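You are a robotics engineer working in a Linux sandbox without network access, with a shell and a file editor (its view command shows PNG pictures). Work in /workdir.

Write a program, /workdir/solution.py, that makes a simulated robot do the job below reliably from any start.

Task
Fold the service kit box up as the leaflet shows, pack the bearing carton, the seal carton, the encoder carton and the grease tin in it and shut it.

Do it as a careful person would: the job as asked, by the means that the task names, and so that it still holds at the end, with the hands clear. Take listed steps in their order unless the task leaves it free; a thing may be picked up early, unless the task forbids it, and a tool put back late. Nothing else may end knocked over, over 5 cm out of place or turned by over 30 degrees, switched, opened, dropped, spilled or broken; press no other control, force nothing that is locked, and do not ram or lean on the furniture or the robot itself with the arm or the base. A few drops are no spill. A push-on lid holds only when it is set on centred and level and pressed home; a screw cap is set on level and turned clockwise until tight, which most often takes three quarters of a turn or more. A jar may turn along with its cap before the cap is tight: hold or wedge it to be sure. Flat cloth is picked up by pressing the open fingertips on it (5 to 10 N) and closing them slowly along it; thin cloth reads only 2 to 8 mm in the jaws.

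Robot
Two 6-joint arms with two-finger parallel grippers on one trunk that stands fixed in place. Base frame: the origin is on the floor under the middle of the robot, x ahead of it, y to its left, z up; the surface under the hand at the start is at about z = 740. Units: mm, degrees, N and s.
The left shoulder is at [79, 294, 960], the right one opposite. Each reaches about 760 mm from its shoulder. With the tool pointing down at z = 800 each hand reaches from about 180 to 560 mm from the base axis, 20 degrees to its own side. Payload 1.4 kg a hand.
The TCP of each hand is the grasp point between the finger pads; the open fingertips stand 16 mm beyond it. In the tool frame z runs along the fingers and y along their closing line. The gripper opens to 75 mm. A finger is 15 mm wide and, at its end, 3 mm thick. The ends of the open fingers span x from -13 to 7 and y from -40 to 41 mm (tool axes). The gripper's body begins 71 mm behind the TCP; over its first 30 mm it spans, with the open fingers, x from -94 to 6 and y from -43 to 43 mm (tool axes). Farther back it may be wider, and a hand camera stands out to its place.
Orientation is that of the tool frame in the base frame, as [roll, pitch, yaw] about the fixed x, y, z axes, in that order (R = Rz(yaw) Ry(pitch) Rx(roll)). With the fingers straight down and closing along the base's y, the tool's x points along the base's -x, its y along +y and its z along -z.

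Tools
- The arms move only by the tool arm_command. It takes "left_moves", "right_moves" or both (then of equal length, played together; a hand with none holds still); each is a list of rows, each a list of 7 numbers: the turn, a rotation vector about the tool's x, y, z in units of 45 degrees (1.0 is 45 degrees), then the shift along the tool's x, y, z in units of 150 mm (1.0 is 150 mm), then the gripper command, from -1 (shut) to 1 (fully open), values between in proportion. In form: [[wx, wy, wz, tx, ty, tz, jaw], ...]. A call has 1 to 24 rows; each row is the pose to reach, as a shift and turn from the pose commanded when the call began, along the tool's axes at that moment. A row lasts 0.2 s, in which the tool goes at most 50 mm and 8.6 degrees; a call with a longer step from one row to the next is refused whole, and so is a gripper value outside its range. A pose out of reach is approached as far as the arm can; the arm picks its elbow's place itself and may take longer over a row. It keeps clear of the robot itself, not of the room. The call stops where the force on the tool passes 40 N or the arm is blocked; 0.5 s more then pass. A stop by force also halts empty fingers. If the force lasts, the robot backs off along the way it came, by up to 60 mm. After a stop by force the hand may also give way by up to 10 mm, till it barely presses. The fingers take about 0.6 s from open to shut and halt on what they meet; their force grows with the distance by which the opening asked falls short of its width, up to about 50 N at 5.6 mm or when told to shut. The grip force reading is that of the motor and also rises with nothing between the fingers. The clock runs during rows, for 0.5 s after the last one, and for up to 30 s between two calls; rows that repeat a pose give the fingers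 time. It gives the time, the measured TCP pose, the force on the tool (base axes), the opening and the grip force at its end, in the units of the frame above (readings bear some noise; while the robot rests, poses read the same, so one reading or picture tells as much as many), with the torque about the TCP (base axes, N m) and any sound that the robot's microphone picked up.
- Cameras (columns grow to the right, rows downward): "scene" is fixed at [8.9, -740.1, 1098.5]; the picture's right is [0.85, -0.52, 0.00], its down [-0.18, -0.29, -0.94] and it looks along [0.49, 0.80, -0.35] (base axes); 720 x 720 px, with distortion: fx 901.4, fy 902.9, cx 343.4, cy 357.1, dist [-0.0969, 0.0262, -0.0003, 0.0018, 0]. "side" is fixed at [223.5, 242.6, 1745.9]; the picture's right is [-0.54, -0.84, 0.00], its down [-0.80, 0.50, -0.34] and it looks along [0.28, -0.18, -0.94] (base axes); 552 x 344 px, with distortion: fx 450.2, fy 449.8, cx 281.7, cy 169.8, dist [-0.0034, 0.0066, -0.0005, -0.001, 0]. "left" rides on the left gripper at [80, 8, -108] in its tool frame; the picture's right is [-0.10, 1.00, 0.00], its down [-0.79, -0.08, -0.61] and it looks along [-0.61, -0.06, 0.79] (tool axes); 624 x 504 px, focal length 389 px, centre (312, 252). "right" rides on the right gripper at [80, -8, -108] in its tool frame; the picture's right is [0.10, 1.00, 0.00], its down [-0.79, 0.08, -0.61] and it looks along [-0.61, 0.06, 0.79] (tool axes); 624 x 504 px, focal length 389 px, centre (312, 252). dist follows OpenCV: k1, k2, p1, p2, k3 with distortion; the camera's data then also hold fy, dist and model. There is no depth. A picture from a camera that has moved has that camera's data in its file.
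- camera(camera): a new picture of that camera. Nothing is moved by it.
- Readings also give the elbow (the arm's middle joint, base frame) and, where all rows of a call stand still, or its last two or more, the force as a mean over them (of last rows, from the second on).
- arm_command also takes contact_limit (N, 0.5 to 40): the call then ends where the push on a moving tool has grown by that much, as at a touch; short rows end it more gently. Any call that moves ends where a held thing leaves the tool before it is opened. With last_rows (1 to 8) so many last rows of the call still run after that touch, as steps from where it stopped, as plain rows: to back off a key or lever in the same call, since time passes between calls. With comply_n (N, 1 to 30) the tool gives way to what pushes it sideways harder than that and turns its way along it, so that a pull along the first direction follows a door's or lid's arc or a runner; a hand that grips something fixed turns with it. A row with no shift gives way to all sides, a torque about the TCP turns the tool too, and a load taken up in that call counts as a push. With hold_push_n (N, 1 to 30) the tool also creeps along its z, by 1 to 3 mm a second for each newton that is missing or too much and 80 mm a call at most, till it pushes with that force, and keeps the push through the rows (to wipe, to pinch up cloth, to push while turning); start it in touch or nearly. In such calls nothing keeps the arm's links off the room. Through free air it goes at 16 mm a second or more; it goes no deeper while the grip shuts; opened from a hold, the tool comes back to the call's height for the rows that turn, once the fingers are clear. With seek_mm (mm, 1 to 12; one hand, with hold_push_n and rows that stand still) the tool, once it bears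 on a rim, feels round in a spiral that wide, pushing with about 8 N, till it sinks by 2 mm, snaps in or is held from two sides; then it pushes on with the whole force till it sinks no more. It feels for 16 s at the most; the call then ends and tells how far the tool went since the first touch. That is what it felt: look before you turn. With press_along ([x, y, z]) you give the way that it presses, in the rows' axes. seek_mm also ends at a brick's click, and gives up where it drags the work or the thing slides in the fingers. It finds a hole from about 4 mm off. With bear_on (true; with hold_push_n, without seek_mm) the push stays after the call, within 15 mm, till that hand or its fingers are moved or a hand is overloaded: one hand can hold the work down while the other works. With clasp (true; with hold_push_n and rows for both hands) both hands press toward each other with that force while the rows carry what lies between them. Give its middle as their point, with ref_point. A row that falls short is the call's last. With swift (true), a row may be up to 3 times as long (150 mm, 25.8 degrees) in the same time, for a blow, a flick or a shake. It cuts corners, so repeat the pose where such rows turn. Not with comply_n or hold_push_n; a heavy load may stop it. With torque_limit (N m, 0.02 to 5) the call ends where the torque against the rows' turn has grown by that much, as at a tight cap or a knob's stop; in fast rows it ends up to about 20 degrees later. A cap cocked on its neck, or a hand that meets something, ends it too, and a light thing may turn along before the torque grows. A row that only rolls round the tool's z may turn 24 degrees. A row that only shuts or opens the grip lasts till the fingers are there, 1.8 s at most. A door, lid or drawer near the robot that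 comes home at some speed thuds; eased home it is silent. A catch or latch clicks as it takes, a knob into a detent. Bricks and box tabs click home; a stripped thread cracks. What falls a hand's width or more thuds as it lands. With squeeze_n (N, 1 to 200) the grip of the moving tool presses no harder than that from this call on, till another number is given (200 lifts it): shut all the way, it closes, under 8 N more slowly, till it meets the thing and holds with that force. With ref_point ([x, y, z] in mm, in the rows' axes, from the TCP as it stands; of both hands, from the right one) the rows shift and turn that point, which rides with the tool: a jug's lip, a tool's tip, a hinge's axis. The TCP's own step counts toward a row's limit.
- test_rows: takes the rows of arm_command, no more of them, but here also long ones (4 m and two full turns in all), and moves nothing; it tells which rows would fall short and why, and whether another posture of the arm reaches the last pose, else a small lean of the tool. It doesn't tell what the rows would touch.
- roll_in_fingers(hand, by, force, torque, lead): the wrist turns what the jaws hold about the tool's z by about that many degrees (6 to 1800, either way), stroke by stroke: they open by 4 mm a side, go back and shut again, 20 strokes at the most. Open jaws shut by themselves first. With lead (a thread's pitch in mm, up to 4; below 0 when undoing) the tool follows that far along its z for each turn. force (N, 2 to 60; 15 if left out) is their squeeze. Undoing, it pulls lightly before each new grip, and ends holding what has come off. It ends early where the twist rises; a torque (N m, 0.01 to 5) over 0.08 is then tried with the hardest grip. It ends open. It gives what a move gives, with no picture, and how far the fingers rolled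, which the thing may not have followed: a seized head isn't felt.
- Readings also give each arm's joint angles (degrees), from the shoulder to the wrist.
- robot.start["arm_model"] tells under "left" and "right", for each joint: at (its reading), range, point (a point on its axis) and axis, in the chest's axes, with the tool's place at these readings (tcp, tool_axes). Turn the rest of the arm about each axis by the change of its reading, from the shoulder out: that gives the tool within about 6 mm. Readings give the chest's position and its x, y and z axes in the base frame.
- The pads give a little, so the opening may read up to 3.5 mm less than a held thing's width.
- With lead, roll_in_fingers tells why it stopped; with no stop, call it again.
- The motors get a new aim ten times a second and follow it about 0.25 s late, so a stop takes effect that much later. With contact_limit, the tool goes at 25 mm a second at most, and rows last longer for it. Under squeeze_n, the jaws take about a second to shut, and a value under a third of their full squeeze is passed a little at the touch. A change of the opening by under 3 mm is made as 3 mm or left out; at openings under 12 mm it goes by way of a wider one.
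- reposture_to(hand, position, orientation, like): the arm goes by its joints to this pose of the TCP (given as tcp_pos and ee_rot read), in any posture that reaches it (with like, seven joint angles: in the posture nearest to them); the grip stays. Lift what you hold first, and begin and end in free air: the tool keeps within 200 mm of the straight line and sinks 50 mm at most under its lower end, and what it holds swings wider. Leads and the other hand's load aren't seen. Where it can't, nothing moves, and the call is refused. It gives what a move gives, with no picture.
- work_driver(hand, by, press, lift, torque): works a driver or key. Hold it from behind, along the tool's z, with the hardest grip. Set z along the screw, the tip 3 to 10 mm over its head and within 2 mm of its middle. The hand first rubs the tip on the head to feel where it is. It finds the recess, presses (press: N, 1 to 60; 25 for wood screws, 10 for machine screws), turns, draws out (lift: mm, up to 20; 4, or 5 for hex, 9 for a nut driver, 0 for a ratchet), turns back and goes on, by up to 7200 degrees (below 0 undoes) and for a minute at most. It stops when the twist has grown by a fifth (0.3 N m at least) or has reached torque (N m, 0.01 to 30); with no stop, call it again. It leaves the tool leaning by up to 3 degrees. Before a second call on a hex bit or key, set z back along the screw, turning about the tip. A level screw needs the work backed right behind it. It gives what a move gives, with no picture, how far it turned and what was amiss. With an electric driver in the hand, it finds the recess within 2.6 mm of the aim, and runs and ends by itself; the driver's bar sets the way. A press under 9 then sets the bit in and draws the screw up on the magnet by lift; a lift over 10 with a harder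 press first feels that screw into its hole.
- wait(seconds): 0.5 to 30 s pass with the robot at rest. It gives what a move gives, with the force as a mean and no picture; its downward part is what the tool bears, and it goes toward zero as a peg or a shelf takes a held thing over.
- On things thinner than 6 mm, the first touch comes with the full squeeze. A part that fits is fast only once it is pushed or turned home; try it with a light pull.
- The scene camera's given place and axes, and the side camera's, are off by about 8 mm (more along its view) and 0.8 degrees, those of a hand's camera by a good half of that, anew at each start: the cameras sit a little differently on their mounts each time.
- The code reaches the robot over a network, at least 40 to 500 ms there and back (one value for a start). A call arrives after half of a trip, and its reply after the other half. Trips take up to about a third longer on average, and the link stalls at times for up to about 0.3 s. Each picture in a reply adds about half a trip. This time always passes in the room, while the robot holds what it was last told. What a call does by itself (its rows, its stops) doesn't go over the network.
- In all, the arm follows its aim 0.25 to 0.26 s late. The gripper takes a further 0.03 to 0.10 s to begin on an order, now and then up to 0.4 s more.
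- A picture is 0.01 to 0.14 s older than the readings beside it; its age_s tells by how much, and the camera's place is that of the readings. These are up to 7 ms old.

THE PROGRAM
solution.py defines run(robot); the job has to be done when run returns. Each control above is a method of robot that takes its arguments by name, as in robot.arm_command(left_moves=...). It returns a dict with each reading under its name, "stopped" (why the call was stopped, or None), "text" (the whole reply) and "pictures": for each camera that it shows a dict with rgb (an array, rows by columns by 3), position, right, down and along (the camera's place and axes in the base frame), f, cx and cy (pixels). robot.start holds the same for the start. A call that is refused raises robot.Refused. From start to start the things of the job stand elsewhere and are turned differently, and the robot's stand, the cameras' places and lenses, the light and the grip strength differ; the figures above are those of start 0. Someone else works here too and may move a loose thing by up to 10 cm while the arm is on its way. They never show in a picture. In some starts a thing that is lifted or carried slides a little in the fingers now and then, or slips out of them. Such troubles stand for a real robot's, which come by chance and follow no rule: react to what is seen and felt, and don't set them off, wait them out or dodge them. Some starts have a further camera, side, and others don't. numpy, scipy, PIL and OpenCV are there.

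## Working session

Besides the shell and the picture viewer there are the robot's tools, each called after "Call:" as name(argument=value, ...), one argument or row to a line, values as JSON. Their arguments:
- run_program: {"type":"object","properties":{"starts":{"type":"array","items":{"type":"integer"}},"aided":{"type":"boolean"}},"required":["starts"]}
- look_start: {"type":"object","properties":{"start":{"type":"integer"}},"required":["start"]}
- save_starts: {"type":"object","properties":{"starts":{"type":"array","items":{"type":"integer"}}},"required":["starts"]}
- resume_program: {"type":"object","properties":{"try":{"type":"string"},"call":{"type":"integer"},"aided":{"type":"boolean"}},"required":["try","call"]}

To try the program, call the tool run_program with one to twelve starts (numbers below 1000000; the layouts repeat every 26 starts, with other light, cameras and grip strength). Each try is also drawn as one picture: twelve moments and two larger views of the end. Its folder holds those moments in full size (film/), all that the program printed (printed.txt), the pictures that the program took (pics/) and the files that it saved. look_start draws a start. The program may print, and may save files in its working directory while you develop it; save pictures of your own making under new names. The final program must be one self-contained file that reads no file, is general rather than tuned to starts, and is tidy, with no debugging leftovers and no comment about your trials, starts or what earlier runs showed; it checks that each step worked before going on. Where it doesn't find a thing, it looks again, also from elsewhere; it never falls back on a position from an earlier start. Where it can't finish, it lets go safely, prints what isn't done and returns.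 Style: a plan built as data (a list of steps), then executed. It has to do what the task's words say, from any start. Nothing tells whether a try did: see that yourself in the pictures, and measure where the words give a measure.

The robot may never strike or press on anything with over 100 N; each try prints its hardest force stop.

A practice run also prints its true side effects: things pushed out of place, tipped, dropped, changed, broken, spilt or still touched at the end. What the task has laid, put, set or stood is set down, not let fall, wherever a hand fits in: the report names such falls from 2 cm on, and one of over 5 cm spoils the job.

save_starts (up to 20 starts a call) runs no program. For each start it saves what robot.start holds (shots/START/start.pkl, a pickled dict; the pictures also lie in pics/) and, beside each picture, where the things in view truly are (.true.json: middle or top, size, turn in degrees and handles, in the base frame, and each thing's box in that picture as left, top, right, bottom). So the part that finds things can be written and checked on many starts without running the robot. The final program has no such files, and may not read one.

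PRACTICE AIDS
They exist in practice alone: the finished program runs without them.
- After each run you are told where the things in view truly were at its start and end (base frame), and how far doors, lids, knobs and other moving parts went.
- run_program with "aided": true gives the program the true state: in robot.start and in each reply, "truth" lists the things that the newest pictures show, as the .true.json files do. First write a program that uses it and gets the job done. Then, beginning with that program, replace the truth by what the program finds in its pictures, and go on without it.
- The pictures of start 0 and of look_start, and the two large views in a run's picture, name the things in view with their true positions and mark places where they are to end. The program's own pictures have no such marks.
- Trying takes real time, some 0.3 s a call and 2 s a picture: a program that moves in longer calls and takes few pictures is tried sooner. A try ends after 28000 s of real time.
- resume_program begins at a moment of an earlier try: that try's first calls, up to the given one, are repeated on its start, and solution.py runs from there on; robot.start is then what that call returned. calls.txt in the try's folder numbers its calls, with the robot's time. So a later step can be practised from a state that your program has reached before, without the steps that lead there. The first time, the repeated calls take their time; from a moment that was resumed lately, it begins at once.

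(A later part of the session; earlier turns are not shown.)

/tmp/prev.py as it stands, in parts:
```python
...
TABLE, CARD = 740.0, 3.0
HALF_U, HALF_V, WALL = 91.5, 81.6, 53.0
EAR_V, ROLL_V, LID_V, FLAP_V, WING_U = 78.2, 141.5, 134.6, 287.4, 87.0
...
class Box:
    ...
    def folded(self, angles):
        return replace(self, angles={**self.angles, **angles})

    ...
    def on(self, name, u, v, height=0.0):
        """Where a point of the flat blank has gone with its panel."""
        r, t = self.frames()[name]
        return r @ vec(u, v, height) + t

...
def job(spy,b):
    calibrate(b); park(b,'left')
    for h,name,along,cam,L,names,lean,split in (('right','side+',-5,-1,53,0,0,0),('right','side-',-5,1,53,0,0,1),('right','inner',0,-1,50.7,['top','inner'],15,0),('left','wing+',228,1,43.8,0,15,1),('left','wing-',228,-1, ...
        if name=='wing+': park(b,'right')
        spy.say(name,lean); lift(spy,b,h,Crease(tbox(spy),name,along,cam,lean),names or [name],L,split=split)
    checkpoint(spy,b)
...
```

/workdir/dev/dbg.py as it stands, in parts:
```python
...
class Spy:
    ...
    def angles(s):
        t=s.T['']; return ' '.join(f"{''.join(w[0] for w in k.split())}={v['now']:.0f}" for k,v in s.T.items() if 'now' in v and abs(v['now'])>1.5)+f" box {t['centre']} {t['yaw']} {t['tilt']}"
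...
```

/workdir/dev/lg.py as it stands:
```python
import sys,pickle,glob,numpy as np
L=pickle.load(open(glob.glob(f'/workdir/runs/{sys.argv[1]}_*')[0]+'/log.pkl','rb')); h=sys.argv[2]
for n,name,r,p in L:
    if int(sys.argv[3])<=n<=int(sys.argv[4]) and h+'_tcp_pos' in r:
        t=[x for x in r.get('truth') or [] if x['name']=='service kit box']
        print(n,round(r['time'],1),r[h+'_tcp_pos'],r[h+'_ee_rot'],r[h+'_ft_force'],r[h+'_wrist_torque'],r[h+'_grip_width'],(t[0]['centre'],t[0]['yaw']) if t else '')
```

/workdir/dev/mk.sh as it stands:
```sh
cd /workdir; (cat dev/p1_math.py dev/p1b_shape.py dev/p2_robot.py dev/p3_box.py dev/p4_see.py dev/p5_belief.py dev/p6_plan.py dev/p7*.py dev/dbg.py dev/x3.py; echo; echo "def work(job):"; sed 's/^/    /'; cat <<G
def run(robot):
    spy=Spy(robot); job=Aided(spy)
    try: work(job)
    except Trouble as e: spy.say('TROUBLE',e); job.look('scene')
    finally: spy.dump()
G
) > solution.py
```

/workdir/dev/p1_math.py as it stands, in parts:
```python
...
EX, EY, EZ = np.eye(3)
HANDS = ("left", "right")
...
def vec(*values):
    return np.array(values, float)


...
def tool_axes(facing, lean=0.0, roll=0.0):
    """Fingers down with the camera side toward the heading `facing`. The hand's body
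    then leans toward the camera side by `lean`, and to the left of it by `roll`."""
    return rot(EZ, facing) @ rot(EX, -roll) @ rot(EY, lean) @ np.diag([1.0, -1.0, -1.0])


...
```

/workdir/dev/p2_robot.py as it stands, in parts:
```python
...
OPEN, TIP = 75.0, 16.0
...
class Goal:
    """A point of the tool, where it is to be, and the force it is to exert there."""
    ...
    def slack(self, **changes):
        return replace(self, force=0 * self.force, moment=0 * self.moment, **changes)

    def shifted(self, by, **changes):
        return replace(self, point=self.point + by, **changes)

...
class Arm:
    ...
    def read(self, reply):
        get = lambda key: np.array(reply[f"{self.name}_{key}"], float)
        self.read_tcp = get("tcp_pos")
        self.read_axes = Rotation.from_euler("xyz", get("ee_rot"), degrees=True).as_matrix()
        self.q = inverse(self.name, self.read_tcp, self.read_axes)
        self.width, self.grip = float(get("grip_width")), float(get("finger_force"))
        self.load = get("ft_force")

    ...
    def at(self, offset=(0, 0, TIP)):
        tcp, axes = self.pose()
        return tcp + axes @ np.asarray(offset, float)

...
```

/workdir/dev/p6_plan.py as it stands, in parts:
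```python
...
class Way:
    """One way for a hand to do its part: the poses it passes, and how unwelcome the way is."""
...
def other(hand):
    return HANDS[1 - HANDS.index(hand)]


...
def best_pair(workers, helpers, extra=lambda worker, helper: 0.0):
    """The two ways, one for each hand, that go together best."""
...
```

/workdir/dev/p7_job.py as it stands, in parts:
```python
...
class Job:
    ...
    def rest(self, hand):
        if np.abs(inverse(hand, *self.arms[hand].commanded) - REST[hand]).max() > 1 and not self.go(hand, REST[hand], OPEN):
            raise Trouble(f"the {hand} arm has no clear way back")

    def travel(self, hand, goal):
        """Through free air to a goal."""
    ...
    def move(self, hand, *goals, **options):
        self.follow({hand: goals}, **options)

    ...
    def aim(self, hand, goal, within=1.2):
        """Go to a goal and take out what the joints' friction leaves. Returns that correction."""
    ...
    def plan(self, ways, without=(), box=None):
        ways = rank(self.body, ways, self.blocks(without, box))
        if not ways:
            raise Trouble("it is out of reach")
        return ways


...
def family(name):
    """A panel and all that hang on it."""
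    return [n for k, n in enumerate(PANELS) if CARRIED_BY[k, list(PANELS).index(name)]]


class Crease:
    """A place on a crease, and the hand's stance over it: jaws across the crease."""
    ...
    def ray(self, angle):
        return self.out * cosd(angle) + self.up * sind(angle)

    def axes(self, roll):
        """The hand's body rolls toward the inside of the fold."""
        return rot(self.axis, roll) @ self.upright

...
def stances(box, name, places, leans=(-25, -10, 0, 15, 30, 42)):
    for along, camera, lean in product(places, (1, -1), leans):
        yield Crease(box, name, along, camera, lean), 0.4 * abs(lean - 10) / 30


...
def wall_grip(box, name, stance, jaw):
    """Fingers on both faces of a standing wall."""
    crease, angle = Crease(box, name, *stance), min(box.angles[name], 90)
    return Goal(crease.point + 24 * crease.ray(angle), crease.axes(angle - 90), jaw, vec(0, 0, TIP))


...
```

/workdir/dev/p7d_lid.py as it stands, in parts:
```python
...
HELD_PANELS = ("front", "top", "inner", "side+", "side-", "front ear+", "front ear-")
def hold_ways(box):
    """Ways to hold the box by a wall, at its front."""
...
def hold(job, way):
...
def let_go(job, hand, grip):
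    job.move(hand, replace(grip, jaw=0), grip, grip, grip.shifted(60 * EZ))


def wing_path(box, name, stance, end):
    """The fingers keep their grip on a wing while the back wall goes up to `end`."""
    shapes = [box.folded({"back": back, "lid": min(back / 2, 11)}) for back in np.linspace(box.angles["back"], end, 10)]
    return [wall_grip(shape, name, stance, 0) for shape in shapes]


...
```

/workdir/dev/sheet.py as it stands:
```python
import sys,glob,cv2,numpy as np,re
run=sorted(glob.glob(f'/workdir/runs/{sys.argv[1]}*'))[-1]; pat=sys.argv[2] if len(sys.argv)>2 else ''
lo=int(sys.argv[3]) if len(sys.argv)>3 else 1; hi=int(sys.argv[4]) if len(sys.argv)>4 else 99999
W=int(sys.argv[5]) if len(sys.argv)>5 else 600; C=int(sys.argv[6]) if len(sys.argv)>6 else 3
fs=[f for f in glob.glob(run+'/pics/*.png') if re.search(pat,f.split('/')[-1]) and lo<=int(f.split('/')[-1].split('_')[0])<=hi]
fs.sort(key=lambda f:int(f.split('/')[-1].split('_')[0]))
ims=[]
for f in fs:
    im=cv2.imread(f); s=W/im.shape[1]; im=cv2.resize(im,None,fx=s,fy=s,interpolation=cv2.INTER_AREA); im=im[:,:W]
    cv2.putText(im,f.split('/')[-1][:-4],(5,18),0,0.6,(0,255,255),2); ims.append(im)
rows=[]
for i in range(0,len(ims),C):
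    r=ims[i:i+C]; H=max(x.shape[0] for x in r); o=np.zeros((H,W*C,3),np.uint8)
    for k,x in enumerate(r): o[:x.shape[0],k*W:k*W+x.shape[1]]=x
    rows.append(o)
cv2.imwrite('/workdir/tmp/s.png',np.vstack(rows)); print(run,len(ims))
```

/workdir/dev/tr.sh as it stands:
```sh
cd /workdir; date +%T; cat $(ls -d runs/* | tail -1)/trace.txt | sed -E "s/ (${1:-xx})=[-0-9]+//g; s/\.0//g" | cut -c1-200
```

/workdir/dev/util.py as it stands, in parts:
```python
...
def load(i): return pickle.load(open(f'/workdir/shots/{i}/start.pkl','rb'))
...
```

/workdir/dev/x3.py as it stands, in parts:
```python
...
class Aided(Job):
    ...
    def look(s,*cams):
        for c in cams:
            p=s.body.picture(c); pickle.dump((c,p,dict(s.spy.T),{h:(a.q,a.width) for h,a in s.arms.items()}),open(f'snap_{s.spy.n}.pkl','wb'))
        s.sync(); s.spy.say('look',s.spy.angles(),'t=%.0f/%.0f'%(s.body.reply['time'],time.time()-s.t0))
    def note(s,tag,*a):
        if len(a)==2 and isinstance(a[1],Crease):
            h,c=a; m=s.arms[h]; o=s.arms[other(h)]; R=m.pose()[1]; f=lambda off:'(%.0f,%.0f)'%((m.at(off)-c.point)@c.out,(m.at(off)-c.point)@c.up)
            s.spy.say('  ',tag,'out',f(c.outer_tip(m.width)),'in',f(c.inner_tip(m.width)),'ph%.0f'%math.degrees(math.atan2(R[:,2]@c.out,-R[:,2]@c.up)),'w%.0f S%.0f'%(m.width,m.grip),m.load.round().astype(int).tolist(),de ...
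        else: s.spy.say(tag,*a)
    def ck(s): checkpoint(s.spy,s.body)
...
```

```bash
cd /workdir; python3 - <<'E'
p='dev/p7d_lid.py'; s=open(p).read()
a=s.index("def wing_path(")
s=s[:a]+'''def flap_path(box, stance, end):
    shapes = [box.folded({"back": back, "lid": min(back / 2, 10), "flap": box.angles["flap"] - min(back / 4, 5)})
              for back in np.linspace(box.angles["back"], end, 8)]
    return [wall_grip(shape, "flap", stance, 0) for shape in shapes]


def lift_lid(job, helper):
    """Take the lid off the table by its flap."""
    box, ways = job.box, []
    for (crease, cost), hand, end in product(stances(box, "flap", (-25, 0, 25)), HANDS, (55, 48, 42)):
        goals = flap_path(box, crease.stance, end)
        start, free = replace(goals[0], jaw=36), replace(goals[2], jaw=36)
        goals = [start.shifted(-55 * start.axes[:, 2]), start, goals[-1], free.shifted(-55 * free.axes[:, 2])]
        ways.append(Way(hand, goals, cost + (55 - end) / 6, (crease.stance, end)))
    worker, _ = best_pair(job.plan(ways, family("back"))[:60], [helper])
    hand, (stance, end) = worker.hand, worker.detail
    job.note("lift lid", hand, worker.detail, "%.1f" % worker.cost)
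    job.travel(hand, worker.goals[0])
    job.look(hand)
    goals = flap_path(job.box, stance, end)
    start = replace(goals[0], jaw=36)
    shift = job.aim(hand, start.shifted(-35 * start.axes[:, 2]))
    job.move(hand, start.shifted(shift), step=20)
    job.move(hand, goals[0].shifted(shift), hold=3, squeeze_n=20)
    job.move(hand, *goals)
    job.aim(hand, goals[-1], 3)
    job.look(hand)
    free = replace(goals[2], jaw=36)
    job.move(hand, *goals[:1:-1], free, free, free.shifted(-55 * free.axes[:, 2]))
    job.look("side")


# The lid's way: the back wall's angle and the lid's, how far along the lid and off it the fingertips are,
# the hand's roll and its push.
LID_WAY = np.array([(8, 0, 125, 17, -70, 0), (20, 2, 124, 11, -70, 0.5), (32, 6, 123, 4, -70, 1), (50, 9, 122, 3.5, -66, 1.5),
                    (92, 13, 124, 3.5, -48, 2), (91, 45, 125, 3, -36, 2.5), (86, 66, 123, 2.5, -28, 3), (85, 81, 122, 2, -24, 3),
                    (90, 90, 127, 2, -20, 5)])


def lid_goal(box, stance, slope):
    """The closed fingertips on the lid's outer face, when the lid has turned this far in all."""
    back, lid, along, off, roll, push = (np.interp(slope, LID_WAY[:, :2].sum(1), column) for column in LID_WAY.T)
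    crease, shape = Crease(box, "back", *stance), box.folded({"back": back, "lid": lid})
    return Goal(shape.on("lid", stance[0], LID_V + along, -off), crease.axes(roll), 0, vec(0, 0, TIP), push * crease.ray(slope + 90))


def lid_slope(box):
    return box.angles["back"] + box.angles["lid"]


def push_ways(box, end):
    ways = []
    for (crease, cost), hand in product(stances(box, "back", (-30, 0, 30), (-40, -25, -10, 10, 25, 40)), HANDS):
        goals = [lid_goal(box, crease.stance, slope) for slope in np.linspace(lid_slope(box), end, 5)]
        behind = goals[0].slack().shifted(50 * crease.out)
        ways.append(Way(hand, [behind] + goals, abs(crease.lean) / 60 + abs(crease.stance[0]) / 60, crease.stance))
    return ways


def push_lid(job, way, begin, end):
    hand, box, shift = way.hand, job.box, np.zeros(3)
    for slope in np.linspace(begin, end, math.ceil((end - begin) / (20 if end < 130 else 7)) + 1)[1:]:
        goal = lid_goal(box, way.detail, slope)
        job.move(hand, goal.shifted(shift), step=20)
        miss = goal.point - job.arms[hand].at()
        shift = shift + 0.6 * miss
        shift *= min(1, 25 / np.linalg.norm(shift))
        job.look("side"); job.note("  slope %.0f" % slope, miss.round(), shift.round(), job.arms[hand].load.round())


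def raise_back(job):
    box = job.box
    pushers = job.plan(push_ways(box.folded({"back": 15}), 104), family("back"))
    _, helper = best_pair(pushers, job.plan(hold_ways(box), HELD_PANELS, box.folded({"back": 90, "lid": 18})))
    job.note("hold", helper.hand, helper.detail, "%.1f" % helper.cost)
    grip = hold(job, helper)
    lift_lid(job, helper)
    way, _ = best_pair(job.plan(push_ways(job.box, 104), family("back")), [helper])
    job.note("push", way.hand, way.detail, "%.1f" % way.cost)
    job.travel(way.hand, way.goals[0])
    job.move(way.hand, way.goals[1].shifted(job.aim(way.hand, way.goals[0], 2) - 3 * EZ))
    push_lid(job, way, lid_slope(job.box), 104)
    job.move(way.hand, *[lid_goal(job.box, way.detail, slope).slack() for slope in (85, 70, 55, 40)])
    job.move(way.hand, job.arms[way.hand].goal.shifted(50 * job.box.axes[:, 1]))
    let_go(job, helper.hand, grip)


def shut(job):
    box = job.box
    way, helper = best_pair(job.plan(push_ways(box, 180), family("back")),
                            job.plan(hold_ways(box), HELD_PANELS, box.folded({"back": 90, "lid": 25})))
    job.note("shut", way.hand, way.detail, "%.1f %.1f" % (way.cost, helper.cost), helper.detail)
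    grip = hold(job, helper)
    job.travel(way.hand, way.goals[0])
    job.move(way.hand, way.goals[1].shifted(-6 * EZ))
    push_lid(job, way, lid_slope(job.box), 112)
    job.move(helper.hand, replace(grip, jaw=0), grip, grip, grip.shifted(38 * EZ), grip.shifted(45 * EZ - 90 * box.axes[:, 1]))
    job.ck()
    push_lid(job, way, 112, 128)
    push_lid(job, way, 128, 180)
    job.ck()
    job.move(way.hand, job.arms[way.hand].goal.slack().shifted(15 * EZ), step=10)
    job.look("scene")
    job.move(way.hand, job.arms[way.hand].goal.shifted(50 * EZ + 50 * box.axes[:, 1]))
    job.look("scene")
'''
open(p,'w').write(s)
E
bash dev/mk.sh < tmp/body.txt; OMP_NUM_THREADS=1 python3 dev/fake.py 17 057 466
```

```text
466 hold right ('front', (40, 1, 15)) 0.1
472 lift lid left ((25, -1, 42), 42) 2.9
482 TROUBLE it is out of reach
 2 s
```

Call:
resume_program(
  try="057_start17",
  call=466,
  aided=true,
)

```text
start 17: the program ran to its end; ended at 958 s after 118 calls; force stops 0; side effects: none; picture: runs/059_start17/film.png
truly, at the start (base frame, mm): service kit box middle [391.0, -77.0, 741.0], turned 0.0 degrees; bearing carton middle [302.0, -438.0, 748.0], turned 109.0 degrees; service kit box inside top [391.0, -75.0, 743.0], turned 0.0 degrees; seal carton middle [438.0, -441.0, 748.0], turned -105.0 degrees; encoder carton middle [551.0, 367.0, 749.0], turned 67.0 degrees; grease tin middle [265.0, 311.0, 749.0], turned 45.0 degrees; service kit box left back ear middle [273.0, 31.0, 741.0], turned to 0.0 degrees (shut 90.0, open 0.0); service kit box left lid wing middle [284.0, 138.0, 741.0], turned to 0.0 degrees (shut 90.0, open 0.0); service kit box back wall middle [391.0, 31.0, 741.0], turned to -0.0 degrees (shut 90.0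, open 0.0); service kit box left side middle [272.0, -76.0, 741.0], turned to 0.0 degrees (shut 90.0, open 0.0); service kit box lid middle [391.0, 134.0, 741.0], turned to 0.0 degrees (shut 90.0, open 0.0); service kit box left front ear middle [272.0, -184.0, 741.0], turned to -0.0 degrees (shut 90.0, open 0.0); service kit box front wall middle [390.0, -185.0, 741.0], turned to -0.0 degrees (shut 90.0, open 0.0); service kit box wall top middle [390.0, -215.0, 741.0], turned to -0.0 degrees (shut 90.0, open 0.0); service kit box inner wall middle [390.0, -244.0, 741.0], turned to -0.0 degrees (shut 90.0, open 0.0); service kit box lid flap middle [391.0, 233.0, 741.0], turned to 0.0 degrees (shut 90.0, open 0.0)
truly, at the end (base frame, mm): service kit box middle [394.0, -109.0, 741.0], turned 2.0 degrees; bearing carton middle [433.0, -137.0, 751.0], turned -88.0 degrees; service kit box inside top [394.0, -108.0, 743.0], turned 2.0 degrees; seal carton middle [359.0, -139.0, 760.0], turned 91.0 degrees; encoder carton middle [353.0, -84.0, 752.0], turned -88.0 degrees; grease tin middle [430.0, -76.0, 752.0], turned -118.0 degrees; service kit box lid flap middle [386.0, 131.0, 874.0], turned to 92.5 degrees (shut 90.0, open 0.0); service kit box wall top middle [397.0, -188.0, 795.0], turned to 78.9 degrees (shut 90.0, open 0.0); service kit box front wall middle [397.0, -191.0, 768.0], turned to 89.6 degrees (shut 90.0, open 0.0); service kit box inner wall middle [397.0, -184.0, 770.0], turned to 100.2 degrees (shut 90.0, open 0.0); service kit box left lid wing middle [301.0, 69.0, 832.0], turned to 89.6 degrees (shut 90.0, open 0.0); service kit box lid middle [388.0, 80.0, 813.0], turned to -0.0 degrees (shut 90.0, open 0.0); service kit box left side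 middle [303.0, -112.0, 768.0], turned to 91.0 degrees (shut 90.0, open 0.0); service kit box right lid wing middle [475.0, 75.0, 832.0], turned to 88.8 degrees (shut 90.0, open 0.0); service kit box right side middle [485.0, -106.0, 768.0], turned to 90.5 degrees (shut 90.0, open 0.0); service kit box left back ear middle [330.0, -33.0, 768.0], turned to 90.0 degrees (shut 90.0, open 0.0)
truly, parts that move: service kit box left back ear turns from 90 (shut) to 0 (open) degrees: 0 at the start, 0 to 90 on the way, 90 at the end; service kit box left lid wing turns from 90 (shut) to 0 (open) degrees: 0 at the start, 0 to 89.6 on the way, 89.6 at the end; service kit box back wall turns from 90 (shut) to 0 (open) degrees: -0 at the start, -0 to 33.9 on the way, 33.7 at the end; service kit box left side turns from 90 (shut) to 0 (open) degrees: 0 at the start, 0 to 91.1 on the way, 91 at the end; service kit box lid turns from 90 (shut) to 0 (open) degrees: 0 at the start, -3.2 to 13 on the way, -0 at the end; service kit box left front ear turns from 90 (shut) to 0 (open) degrees: -0 at the start, -0 to 89.6 on the way, 89.6 at the end; service kit box front wall turns from 90 (shut) to 0 (open) degrees: -0 at the start, -0 to 90.4 on the way, 89.6 at the end; service kit box wall top turns from 90 (shut) to 0 (open) degrees: -0 at the start, -0 to 80.3 on the way, 78.9 at the end
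```

```bash
cd /workdir; bash dev/tr.sh 'lfe|rfe|fw|wt|iw|lbe|rbe|ls|rs|llw|rlw'
```

```text
04:20:51
466 hold right ('front', (40, 1, 15)) 0.1
468 look lf=98 box [394, -106, 742] 2 0 t=786/2
474 lift lid left ((25, -1, 42), 42) 2.8
476 look lf=97 box [394, -109, 741] 2 0 t=796/7
485 look bw=37 l=13 lf=92 box [394, -109, 742] 2 0 t=809/15
487 look bw=11 lf=96 box [394, -109, 741] 2 0 t=812/18
487 push left (0, -1, 10) 1.3
494 look bw=23 l=4 lf=92 box [394, -109, 742] 2 0 t=824/26
494   slope 29 [2. 2. 4.] [1. 1. 3.] [ 4.  2. -4.]
496 look bw=39 l=9 lf=92 box [394, -109, 742] 2 0 t=825/27
496   slope 48 [-0.  1.  2.] [1. 1. 4.] [ 2.  0. -3.]
498 look bw=56 l=10 lf=92 box [394, -109, 742] 2 0 t=827/28
498   slope 67 [ 2. -1. -2.] [2. 1. 2.] [-1.  1. -3.]
500 look bw=75 l=10 lf=92 box [394, -109, 742] 2 0 t=828/29
500   slope 85 [ 2.  0. -5.] [ 3.  1. -0.] [-2.  1. -3.]
502 look bw=91 l=13 lf=92 box [394, -109, 742] 2 0 t=830/31
502   slope 104 [-1.  0. -4.] [ 2.  1. -3.] [-2.  2. -0.]
508 look bw=35 lf=92 box [394, -109, 741] 2 0 t=840/36
508 CHECKPOINT 508
508 pack encoder carton left (180, 15, np.float64(46)) (90, 15) 0.2 1.8
510 look bw=35 lf=92 box [394, -109, 741] 2 0 t=843/37
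515   gripped 45.4 46 [553. 367. 745.] [ 4.1 -0.1  1.9]
519 look bw=34 lf=92 box [394, -109, 741] 2 0 t=860/43
523   set 45.4 [-2. -2.  4.] [-0.5  1.7  6.9]
526 look bw=34 lf=92 box [394, -109, 741] 2 0 t=867/46
526   at [-40.  26.   9.]
526 pack grease tin left (210, 15, np.float64(46)) (90, 15) 0.4 1.5
529 look bw=34 lf=92 box [394, -109, 741] 2 0 t=874/49
534   gripped 44.5 46 [265. 312. 744.] [-0.3 -0.9  0.6]
538 look bw=34 lf=92 box [394, -109, 741] 2 0 t=890/55
542   set 44.5 [-1.  1.  1.] [-1.2  1.8  6.6]
545 look bw=34 lf=92 box [394, -109, 741] 2 0 t=898/58
545   at [37. 32.  9.]
545 pack seal carton right (180, 0, np.float64(46)) (270, 0) 0.1 1.3
548 look bw=35 lf=92 box [394, -109, 741] 2 0 t=905/61
553   gripped 44.8 46 [ 438. -441.  744.] [-1.9  1.1  1. ]
557 look bw=34 lf=92 box [394, -109, 741] 2 0 t=920/66
561   set 44.8 [ 2. -1. 16.] [-4.  -1.8 14.9]
564 look bw=34 lf=92 box [394, -109, 741] 2 0 t=927/70
564   at [-36. -29.  17.]
564 pack bearing carton right (0, 0, np.float64(44)) (270, 0) 0.1 1.2
566 look bw=34 lf=92 box [394, -109, 741] 2 0 t=932/71
571   gripped 43.5 44 [ 303. -440.  741.] [ 0.9 -0.7  1.4]
574 look bw=34 lf=92 box [394, -109, 741] 2 0 t=946/77
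578   set 43.5 [-2. -1. -3.] [2.5 1.1 7. ]
581 look bw=34 lf=92 box [394, -109, 741] 2 0 t=954/80
581   at [ 38. -30.   8.]
584 look bw=35 lf=92 box [394, -109, 741] 2 0 t=957/82
584 CHECKPOINT 584
```

```bash
cd /workdir; cat > tmp/body.txt <<'E'
job.back('059',584)
shut(job)
job.rest('left'); job.rest('right'); job.look('scene','side')
job.ck()
E
bash dev/mk.sh < tmp/body.txt; OMP_NUM_THREADS=1 python3 dev/fake.py 17 059 584
```

```text
584 shut left (-30, -1, 25) 1.3 2.1 ('side+', (-48, 1, 42))
601 CHECKPOINT 601
619 CHECKPOINT 619
627 CHECKPOINT 627
 1 s
```

Call:
resume_program(
  try="059_start17",
  call=584,
  aided=true,
)

```text
start 17: the program ran to its end; ended at 1004 s after 45 calls; force stops 0; side effects: none; picture: runs/060_start17/film.png
truly, at the start (base frame, mm): service kit box middle [391.0, -77.0, 741.0], turned 0.0 degrees; bearing carton middle [302.0, -438.0, 748.0], turned 109.0 degrees; service kit box inside top [391.0, -75.0, 743.0], turned 0.0 degrees; seal carton middle [438.0, -441.0, 748.0], turned -105.0 degrees; encoder carton middle [551.0, 367.0, 749.0], turned 67.0 degrees; grease tin middle [265.0, 311.0, 749.0], turned 45.0 degrees; service kit box left back ear middle [273.0, 31.0, 741.0], turned to 0.0 degrees (shut 90.0, open 0.0); service kit box left lid wing middle [284.0, 138.0, 741.0], turned to 0.0 degrees (shut 90.0, open 0.0); service kit box back wall middle [391.0, 31.0, 741.0], turned to -0.0 degrees (shut 90.0, open 0.0); service kit box left side middle [272.0, -76.0, 741.0], turned to 0.0 degrees (shut 90.0, open 0.0); service kit box lid middle [391.0, 134.0, 741.0], turned to 0.0 degrees (shut 90.0, open 0.0); service kit box left front ear middle [272.0, -184.0, 741.0], turned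 to -0.0 degrees (shut 90.0, open 0.0); service kit box front wall middle [390.0, -185.0, 741.0], turned to -0.0 degrees (shut 90.0, open 0.0); service kit box wall top middle [390.0, -215.0, 741.0], turned to -0.0 degrees (shut 90.0, open 0.0); service kit box inner wall middle [390.0, -244.0, 741.0], turned to -0.0 degrees (shut 90.0, open 0.0); service kit box lid flap middle [391.0, 233.0, 741.0], turned to 0.0 degrees (shut 90.0, open 0.0)
truly, at the end (base frame, mm): service kit box middle [454.0, -269.0, 741.0], turned 39.0 degrees; bearing carton middle [503.0, -265.0, 751.0], turned -51.0 degrees; service kit box inside top [453.0, -268.0, 743.0], turned 39.0 degrees; seal carton middle [444.0, -315.0, 751.0], turned 130.0 degrees; encoder carton middle [404.0, -271.0, 752.0], turned -51.0 degrees; grease tin middle [462.0, -223.0, 752.0], turned -80.0 degrees; service kit box left lid wing middle [283.0, -197.0, 847.0], turned to 89.4 degrees (shut 90.0, open 0.0); service kit box lid flap middle [320.0, -103.0, 900.0], turned to 90.8 degrees (shut 90.0, open 0.0); service kit box left side middle [383.0, -326.0, 768.0], turned to 90.9 degrees (shut 90.0, open 0.0); service kit box left back ear middle [357.0, -247.0, 768.0], turned to 89.9 degrees (shut 90.0, open 0.0); service kit box lid middle [343.0, -132.0, 830.0], turned to 5.0 degrees (shut 90.0, open 0.0); service kit box wall top middle [504.0, -330.0, 795.0], turned to 78.9 degrees (shut 90.0, open 0.0); service kit box back wall middle [390.0, -190.0, 759.0], turned to 40.3 degrees (shut 90.0, open 0.0); service kit box inner wall middle [501.0, -327.0, 770.0], turned to 100.2 degrees (shut 90.0, open 0.0); service kit box front wall middle [506.0, -333.0, 768.0], turned to 89.6 degrees (shut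 90.0, open 0.0); service kit box right lid wing middle [419.0, -87.0, 847.0], turned to 88.7 degrees (shut 90.0, open 0.0)
truly, parts that move: service kit box left back ear turns from 90 (shut) to 0 (open) degrees: 0 at the start, 0 to 90.1 on the way, 89.9 at the end; service kit box left lid wing turns from 90 (shut) to 0 (open) degrees: 0 at the start, 0 to 89.6 on the way, 89.4 at the end; service kit box back wall turns from 90 (shut) to 0 (open) degrees: -0 at the start, -0 to 90.5 on the way, 40.3 at the end; service kit box left side turns from 90 (shut) to 0 (open) degrees: 0 at the start, 0 to 91.1 on the way, 90.9 at the end; service kit box lid turns from 90 (shut) to 0 (open) degrees: 0 at the start, -3.2 to 19.8 on the way, 5 at the end; service kit box left front ear turns from 90 (shut) to 0 (open) degrees: -0 at the start, -0 to -0 on the way, -0 at the end; service kit box front wall turns from 90 (shut) to 0 (open) degrees: -0 at the start, -0 to 90.4 on the way, 89.6 at the end; service kit box wall top turns from 90 (shut) to 0 (open) degrees: -0 at the start, -0 to 80.3 on the way, 78.9 at the end
```

```bash
cd /workdir; bash dev/tr.sh 'lfe|rfe|fw|wt|iw|lbe|rbe|ls|rs'
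```

```text
04:23:08
584 shut left (-30, -1, 25) 1.3 2.1 ('side+', (-48, 1, 42))
586 look llw=90 bw=34 lf=92 rlw=89 box [394, -109, 741] 2 0 t=962/2
596 look llw=90 bw=51 lf=92 rlw=89 box [397, -110, 741] 2 0 t=975/11
596   slope 53 [2. 4. 0.] [1. 3. 0.] [-1.  1.  1.]
598 look llw=90 bw=68 l=4 lf=92 rlw=89 box [397, -110, 741] 2 0 t=977/12
598   slope 73 [2. 1. 1.] [2. 3. 1.] [-1.  1. -2.]
600 look llw=90 bw=85 l=6 lf=92 rlw=89 box [397, -110, 741] 2 0 t=979/14
600   slope 92 [ 1. -1. -4.] [ 3.  3. -1.] [-2.  1. -0.]
602 look llw=90 bw=90 l=20 lf=92 rlw=89 box [397, -110, 741] 2 0 t=980/15
602   slope 112 [-1. -3. -2.] [ 2.  1. -3.] [-2.  3. -1.]
603 CHECKPOINT 603
605 look llw=90 bw=89 l=12 lf=92 rlw=89 box [398, -162, 741] 18 0 t=984/18
605   slope 128 [6. 0. 0.] [4. 0. 0.] [-3.  3.  0.]
607 look llw=89 bw=90 l=12 lf=92 rlw=89 box [418, -219, 741] 34 0 t=986/19
607   slope 134 [ 3. -1.  0.] [ 2. -0.  0.] [-2.  2. -0.]
609 look llw=89 bw=90 l=13 lf=92 rlw=89 box [421, -227, 741] 36 0 t=987/20
609   slope 141 [ 1. -2.  4.] [ 3. -1.  2.] [-4.  6.  0.]
611 look llw=89 bw=90 l=12 lf=92 rlw=89 box [427, -236, 741] 37 0 t=988/21
611   slope 148 [ 3. -0.  3.] [ 4. -2.  4.] [-2.  4.  1.]
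613 look llw=89 bw=90 l=12 lf=93 rlw=89 box [432, -241, 741] 38 0 t=989/22
613   slope 154 [ 1. -1.  0.] [ 5. -2.  4.] [-4.  6.  1.]
615 look llw=89 bw=90 l=10 lf=93 rlw=89 box [438, -249, 741] 39 0 t=990/23
615   slope 160 [ 1. -1.  1.] [ 6. -3.  5.] [-3.  6.  0.]
617 look llw=89 bw=90 l=8 lf=93 rlw=89 box [443, -255, 741] 40 0 t=991/24
617   slope 167 [ 1. -0.  1.] [ 6. -3.  6.] [ 3. -3. -0.]
619 look llw=89 bw=88 l=9 lf=93 rlw=89 box [450, -263, 741] 40 0 t=992/25
619   slope 174 [ 0. -2.  5.] [ 7. -4.  9.] [-1.  0.  1.]
621 look llw=89 bw=90 l=9 lf=93 rlw=89 box [450, -264, 741] 40 0 t=993/26
621   slope 180 [-1. -6.  0.] [ 6. -8.  9.] [-5. 11.  1.]
621 CHECKPOINT 621
623 look llw=89 bw=87 l=10 lf=93 rlw=89 box [454, -269, 741] 40 0 t=995/27
625 look llw=89 bw=73 l=9 lf=91 rlw=89 box [454, -269, 741] 39 0 t=996/29
629 look llw=89 bw=40 l=5 lf=91 rlw=89 box [454, -269, 741] 39 0 t=1004/32
629 CHECKPOINT 629
```

```bash
cd /workdir; python3 - <<'E'
p='dev/p7d_lid.py'; s=open(p).read()
a=s.index("def shut(")
s=s[:a]+'''def backstop(box, facing, lean, roll):
    """Fingertips against the upper half of the front wall."""
    corner = vec(np.interp(lean, (-30, 30), (6, -5)), 0, TIP)
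    return Goal(box.at(0, -HALF_V - CARD / 2, 36), tool_axes(box.yaw + facing, lean, roll), 0 if roll else OPEN, corner)


def shut(job):
    box, stops = job.box, []
    for stance, hand in product(((-90, 42, 0), (-90, 55, 0), (90, -50, 0), (0, 0, -50), (180, 0, 50)), HANDS):
        goal = backstop(box, *stance)
        stops.append(Way(hand, [goal.shifted(-35 * box.axes[:, 1]), goal], abs(stance[2]) / 25, stance))
    way, helper = best_pair(job.plan(push_ways(box, 180), family("back")), job.plan(stops, box=box.folded({"back": 90, "lid": 60})))
    job.note("shut", way.hand, way.detail, "%.1f %.1f" % (way.cost, helper.cost), helper.detail)
    job.travel(helper.hand, helper.goals[0])
    job.look(helper.hand)
    stop = backstop(job.box, *helper.detail)
    job.move(helper.hand, stop.shifted(job.aim(helper.hand, stop.shifted(-10 * box.axes[:, 1])) + box.axes[:, 1]), step=8)
    job.travel(way.hand, way.goals[0])
    job.look(helper.hand)
    job.move(way.hand, way.goals[1].shifted(-6 * EZ))
    job.ck()
    push_lid(job, way, lid_slope(job.box), 180)
    job.ck()
    job.move(way.hand, job.arms[way.hand].goal.slack().shifted(15 * EZ), step=10)
    job.look("scene")
    job.move(way.hand, job.arms[way.hand].goal.shifted(50 * EZ + 50 * box.axes[:, 1]))
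    job.move(helper.hand, helper.goals[0])
    job.look("scene")
'''
s=s.replace('''for slope in np.linspace(begin, end, math.ceil((end - begin) / (20 if end < 130 else 7)) + 1)[1:]:''','''for slope in [s for s in (30, 50, 70, 88, 104, 120, 135, 148, 157, 162, 166, 172, 180) if begin + 8 < s <= end]:''')
s=s.replace('''job.look("side"); job.note("  slope %.0f" % slope, miss.round(), shift.round(), job.arms[hand].load.round())''','''job.look("side" if slope < 150 else other(hand)); job.note("  slope %.0f" % slope, miss.round(), shift.round(), job.arms[hand].load.round())''')
open(p,'w').write(s)
E
bash dev/mk.sh < tmp/body.txt; OMP_NUM_THREADS=1 python3 dev/fake.py 17 059 584
```

```text
584 shut left (0, -1, 10) 0.3 0.8 (-90, 55, 0)
591 CHECKPOINT 591
615 CHECKPOINT 615
624 CHECKPOINT 624
 1 s
```

Call:
resume_program(
  try="059_start17",
  call=584,
  aided=true,
)

```text
start 17: the program ran to its end; ended at 998 s after 42 calls; force stops 0; side effects: none; picture: runs/061_start17/film.png
truly, at the start (base frame, mm): service kit box middle [391.0, -77.0, 741.0], turned 0.0 degrees; bearing carton middle [302.0, -438.0, 748.0], turned 109.0 degrees; service kit box inside top [391.0, -75.0, 743.0], turned 0.0 degrees; seal carton middle [438.0, -441.0, 748.0], turned -105.0 degrees; encoder carton middle [551.0, 367.0, 749.0], turned 67.0 degrees; grease tin middle [265.0, 311.0, 749.0], turned 45.0 degrees; service kit box left back ear middle [273.0, 31.0, 741.0], turned to 0.0 degrees (shut 90.0, open 0.0); service kit box left lid wing middle [284.0, 138.0, 741.0], turned to 0.0 degrees (shut 90.0, open 0.0); service kit box back wall middle [391.0, 31.0, 741.0], turned to -0.0 degrees (shut 90.0, open 0.0); service kit box left side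 middle [272.0, -76.0, 741.0], turned to 0.0 degrees (shut 90.0, open 0.0); service kit box lid middle [391.0, 134.0, 741.0], turned to 0.0 degrees (shut 90.0, open 0.0); service kit box left front ear middle [272.0, -184.0, 741.0], turned to -0.0 degrees (shut 90.0, open 0.0); service kit box front wall middle [390.0, -185.0, 741.0], turned to -0.0 degrees (shut 90.0, open 0.0); service kit box wall top middle [390.0, -215.0, 741.0], turned to -0.0 degrees (shut 90.0, open 0.0); service kit box inner wall middle [390.0, -244.0, 741.0], turned to -0.0 degrees (shut 90.0, open 0.0); service kit box lid flap middle [391.0, 233.0, 741.0], turned to 0.0 degrees (shut 90.0, open 0.0)
truly, at the end (base frame, mm): service kit box middle [395.0, -108.0, 741.0], turned 1.0 degrees; bearing carton middle [436.0, -136.0, 751.0], turned -89.0 degrees; service kit box inside top [395.0, -106.0, 743.0], turned 1.0 degrees; seal carton middle [360.0, -136.0, 751.0], turned 91.0 degrees; encoder carton middle [354.0, -79.0, 752.0], turned -89.0 degrees; grease tin middle [430.0, -77.0, 752.0], turned -119.0 degrees; service kit box wall top middle [397.0, -186.0, 795.0], turned to 78.9 degrees (shut 90.0, open 0.0); service kit box front wall middle [397.0, -190.0, 768.0], turned to 89.6 degrees (shut 90.0, open 0.0); service kit box inner wall middle [396.0, -183.0, 770.0], turned to 100.2 degrees (shut 90.0, open 0.0); service kit box left side middle [304.0, -110.0, 768.0], turned to 90.9 degrees (shut 90.0, open 0.0); service kit box lid flap middle [393.0, -9.0, 934.0], turned to 92.5 degrees (shut 90.0, open 0.0); service kit box left lid wing middle [306.0, -11.0, 862.0], turned to 89.5 degrees (shut 90.0, open 0.0); service kit box lid middle [392.0, 11.0, 858.0], turned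 to 40.1 degrees (shut 90.0, open 0.0); service kit box right side middle [486.0, -106.0, 768.0], turned to 90.4 degrees (shut 90.0, open 0.0); service kit box right lid wing middle [480.0, -7.0, 862.0], turned to 88.8 degrees (shut 90.0, open 0.0); service kit box left back ear middle [331.0, -31.0, 768.0], turned to 90.1 degrees (shut 90.0, open 0.0)
truly, parts that move: service kit box left back ear turns from 90 (shut) to 0 (open) degrees: 0 at the start, 0 to 90.5 on the way, 90.1 at the end; service kit box left lid wing turns from 90 (shut) to 0 (open) degrees: 0 at the start, 0 to 89.6 on the way, 89.5 at the end; service kit box back wall turns from 90 (shut) to 0 (open) degrees: -0 at the start, -0 to 90.5 on the way, 48.3 at the end; service kit box left side turns from 90 (shut) to 0 (open) degrees: 0 at the start, 0 to 91 on the way, 90.9 at the end; service kit box lid turns from 90 (shut) to 0 (open) degrees: 0 at the start, -0.2 to 71.9 on the way, 40.1 at the end; service kit box left front ear turns from 90 (shut) to 0 (open) degrees: -0 at the start, -0 to -0 on the way, -0 at the end; service kit box front wall turns from 90 (shut) to 0 (open) degrees: -0 at the start, -0 to 89.6 on the way, 89.6 at the end; service kit box wall top turns from 90 (shut) to 0 (open) degrees: -0 at the start, -0 to 78.9 on the way, 78.9 at the end
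```

```bash
cd /workdir; bash dev/tr.sh 'lfe|rfe|fw|wt|iw|lbe|rbe|ls|rs'
```

```text
04:24:57
584 shut left (0, -1, 10) 0.3 0.8 (-90, 55, 0)
586 look llw=90 bw=34 lf=92 rlw=89 box [394, -109, 741] 2 0 t=962/2
592 look llw=90 bw=34 lf=92 rlw=89 box [394, -108, 741] 2 0 t=969/5
593 CHECKPOINT 593
595 look llw=90 bw=47 lf=92 rlw=89 box [394, -108, 741] 2 0 t=972/7
595   slope 50 [2. 1. 2.] [1. 0. 1.] [ 1. -0. -4.]
597 look llw=90 bw=66 l=3 lf=92 rlw=89 box [394, -108, 741] 2 0 t=974/8
597   slope 70 [-1.  2. -1.] [1. 2. 1.] [ 2.  1. -2.]
599 look llw=90 bw=81 l=5 lf=92 rlw=89 box [394, -108, 741] 2 0 t=975/9
599   slope 88 [ 2. -1. -1.] [2. 1. 0.] [-1.  2. -4.]
601 look llw=90 bw=90 l=13 lf=92 rlw=89 box [394, -108, 741] 2 0 t=977/10
601   slope 104 [ 1.  1. -4.] [ 2.  1. -3.] [-2.  3.  0.]
603 look llw=90 bw=90 l=29 lf=92 rlw=89 box [394, -108, 742] 2 0 t=978/11
603   slope 120 [-0. -0. -1.] [ 2.  1. -3.] [-4.  3.  1.]
605 look llw=90 bw=90 l=45 lf=92 rlw=89 box [394, -108, 741] 2 0 t=979/12
605   slope 135 [0. 1. 1.] [ 3.  2. -2.] [-7.  6. -0.]
607 look llw=90 bw=90 l=56 lf=92 rlw=89 box [394, -108, 741] 2 0 t=980/13
607   slope 148 [-0.  3. -2.] [ 2.  3. -3.] [-4.  5.  1.]
609 look llw=90 bw=90 l=67 lf=92 rlw=89 box [394, -108, 741] 2 0 t=982/14
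609   slope 157 [1. 2. 2.] [ 3.  4. -2.] [-3.  5.  1.]
611 look llw=90 bw=90 l=72 lf=92 rlw=89 box [394, -107, 741] 2 0 t=983/15
611   slope 162 [ 0. -0.  1.] [ 3.  4. -1.] [-6.  6.  2.]
613 look llw=90 bw=90 l=72 lf=92 rlw=89 box [394, -107, 741] 2 0 t=984/16
613   slope 166 [ 1. -1. -5.] [ 3.  3. -5.] [-4.  6.  3.]
615 look llw=90 bw=90 l=72 lf=92 rlw=89 box [394, -108, 741] 2 0 t=985/17
615   slope 172 [  1.  -8. -16.] [  4.  -1. -14.] [-2.  5.  9.]
617 look llw=90 bw=90 l=72 lf=92 rlw=89 box [394, -108, 741] 2 0 t=986/18
617   slope 180 [  2. -14. -31.] [  4.  -7. -24.] [-3. 11. 19.]
617 CHECKPOINT 617
619 look llw=90 bw=91 l=72 lf=93 rlw=89 box [394, -108, 741] 1 0 t=988/19
622 look llw=90 bw=84 l=65 lf=92 rlw=89 box [394, -108, 741] 1 0 t=991/21
626 look llw=90 bw=48 l=40 lf=92 rlw=89 box [395, -108, 741] 1 0 t=998/24
626 CHECKPOINT 626
```

```bash
cd /workdir; ls runs/061_start17/pics | grep png | tr '\n' ' '; python3 dev/sheet.py 061 'right|scene' 1 9999 520 3; python3 dev/lg.py 061 left 606 617
```

```text
658_side.png 660_right.png 666_right.png 669_side.png 671_side.png 673_side.png 675_side.png 677_side.png 679_side.png 681_side.png 683_right.png 685_right.png 687_right.png 689_right.png 691_right.png 693_scene.png 696_scene.png 699_scene.png 700_side.png /workdir/runs/061_start17 10
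606 980.4 [386.9, -125.0, 888.0] [-143.5, 6.4, -171.7] [-4.5, 4.9, 1.2] [-0.04, -0.02, -0.03] 0.0 ([394.0, -108.0, 741.0], 2.0)
608 981.7 [386.3, -132.7, 866.6] [-147.2, 6.4, -172.0] [-3.3, 4.6, 0.6] [-0.1, -0.01, 0.01] 0.0 ([394.0, -108.0, 741.0], 2.0)
610 982.7 [387.3, -134.5, 857.0] [-148.7, 6.5, -172.2] [-6.3, 5.7, 1.5] [-0.03, 0.0, 0.05] 0.0 ([394.0, -107.0, 741.0], 2.0)
612 983.8 [386.6, -136.0, 855.2] [-149.8, 6.3, -172.4] [-3.9, 5.5, 3.4] [-0.06, -0.02, -0.01] 0.0 ([394.0, -107.0, 741.0], 2.0)
614 985.0 [386.9, -137.4, 853.5] [-152.0, 5.7, -172.5] [-1.9, 5.4, 9.2] [0.07, 0.13, 0.02] 0.0 ([394.0, -108.0, 741.0], 2.0)
616 986.3 [387.3, -139.7, 850.8] [-155.5, 4.7, -172.7] [-2.9, 11.1, 18.6] [0.19, 0.13, 0.0] 0.0 ([394.0, -108.0, 741.0], 2.0)
```

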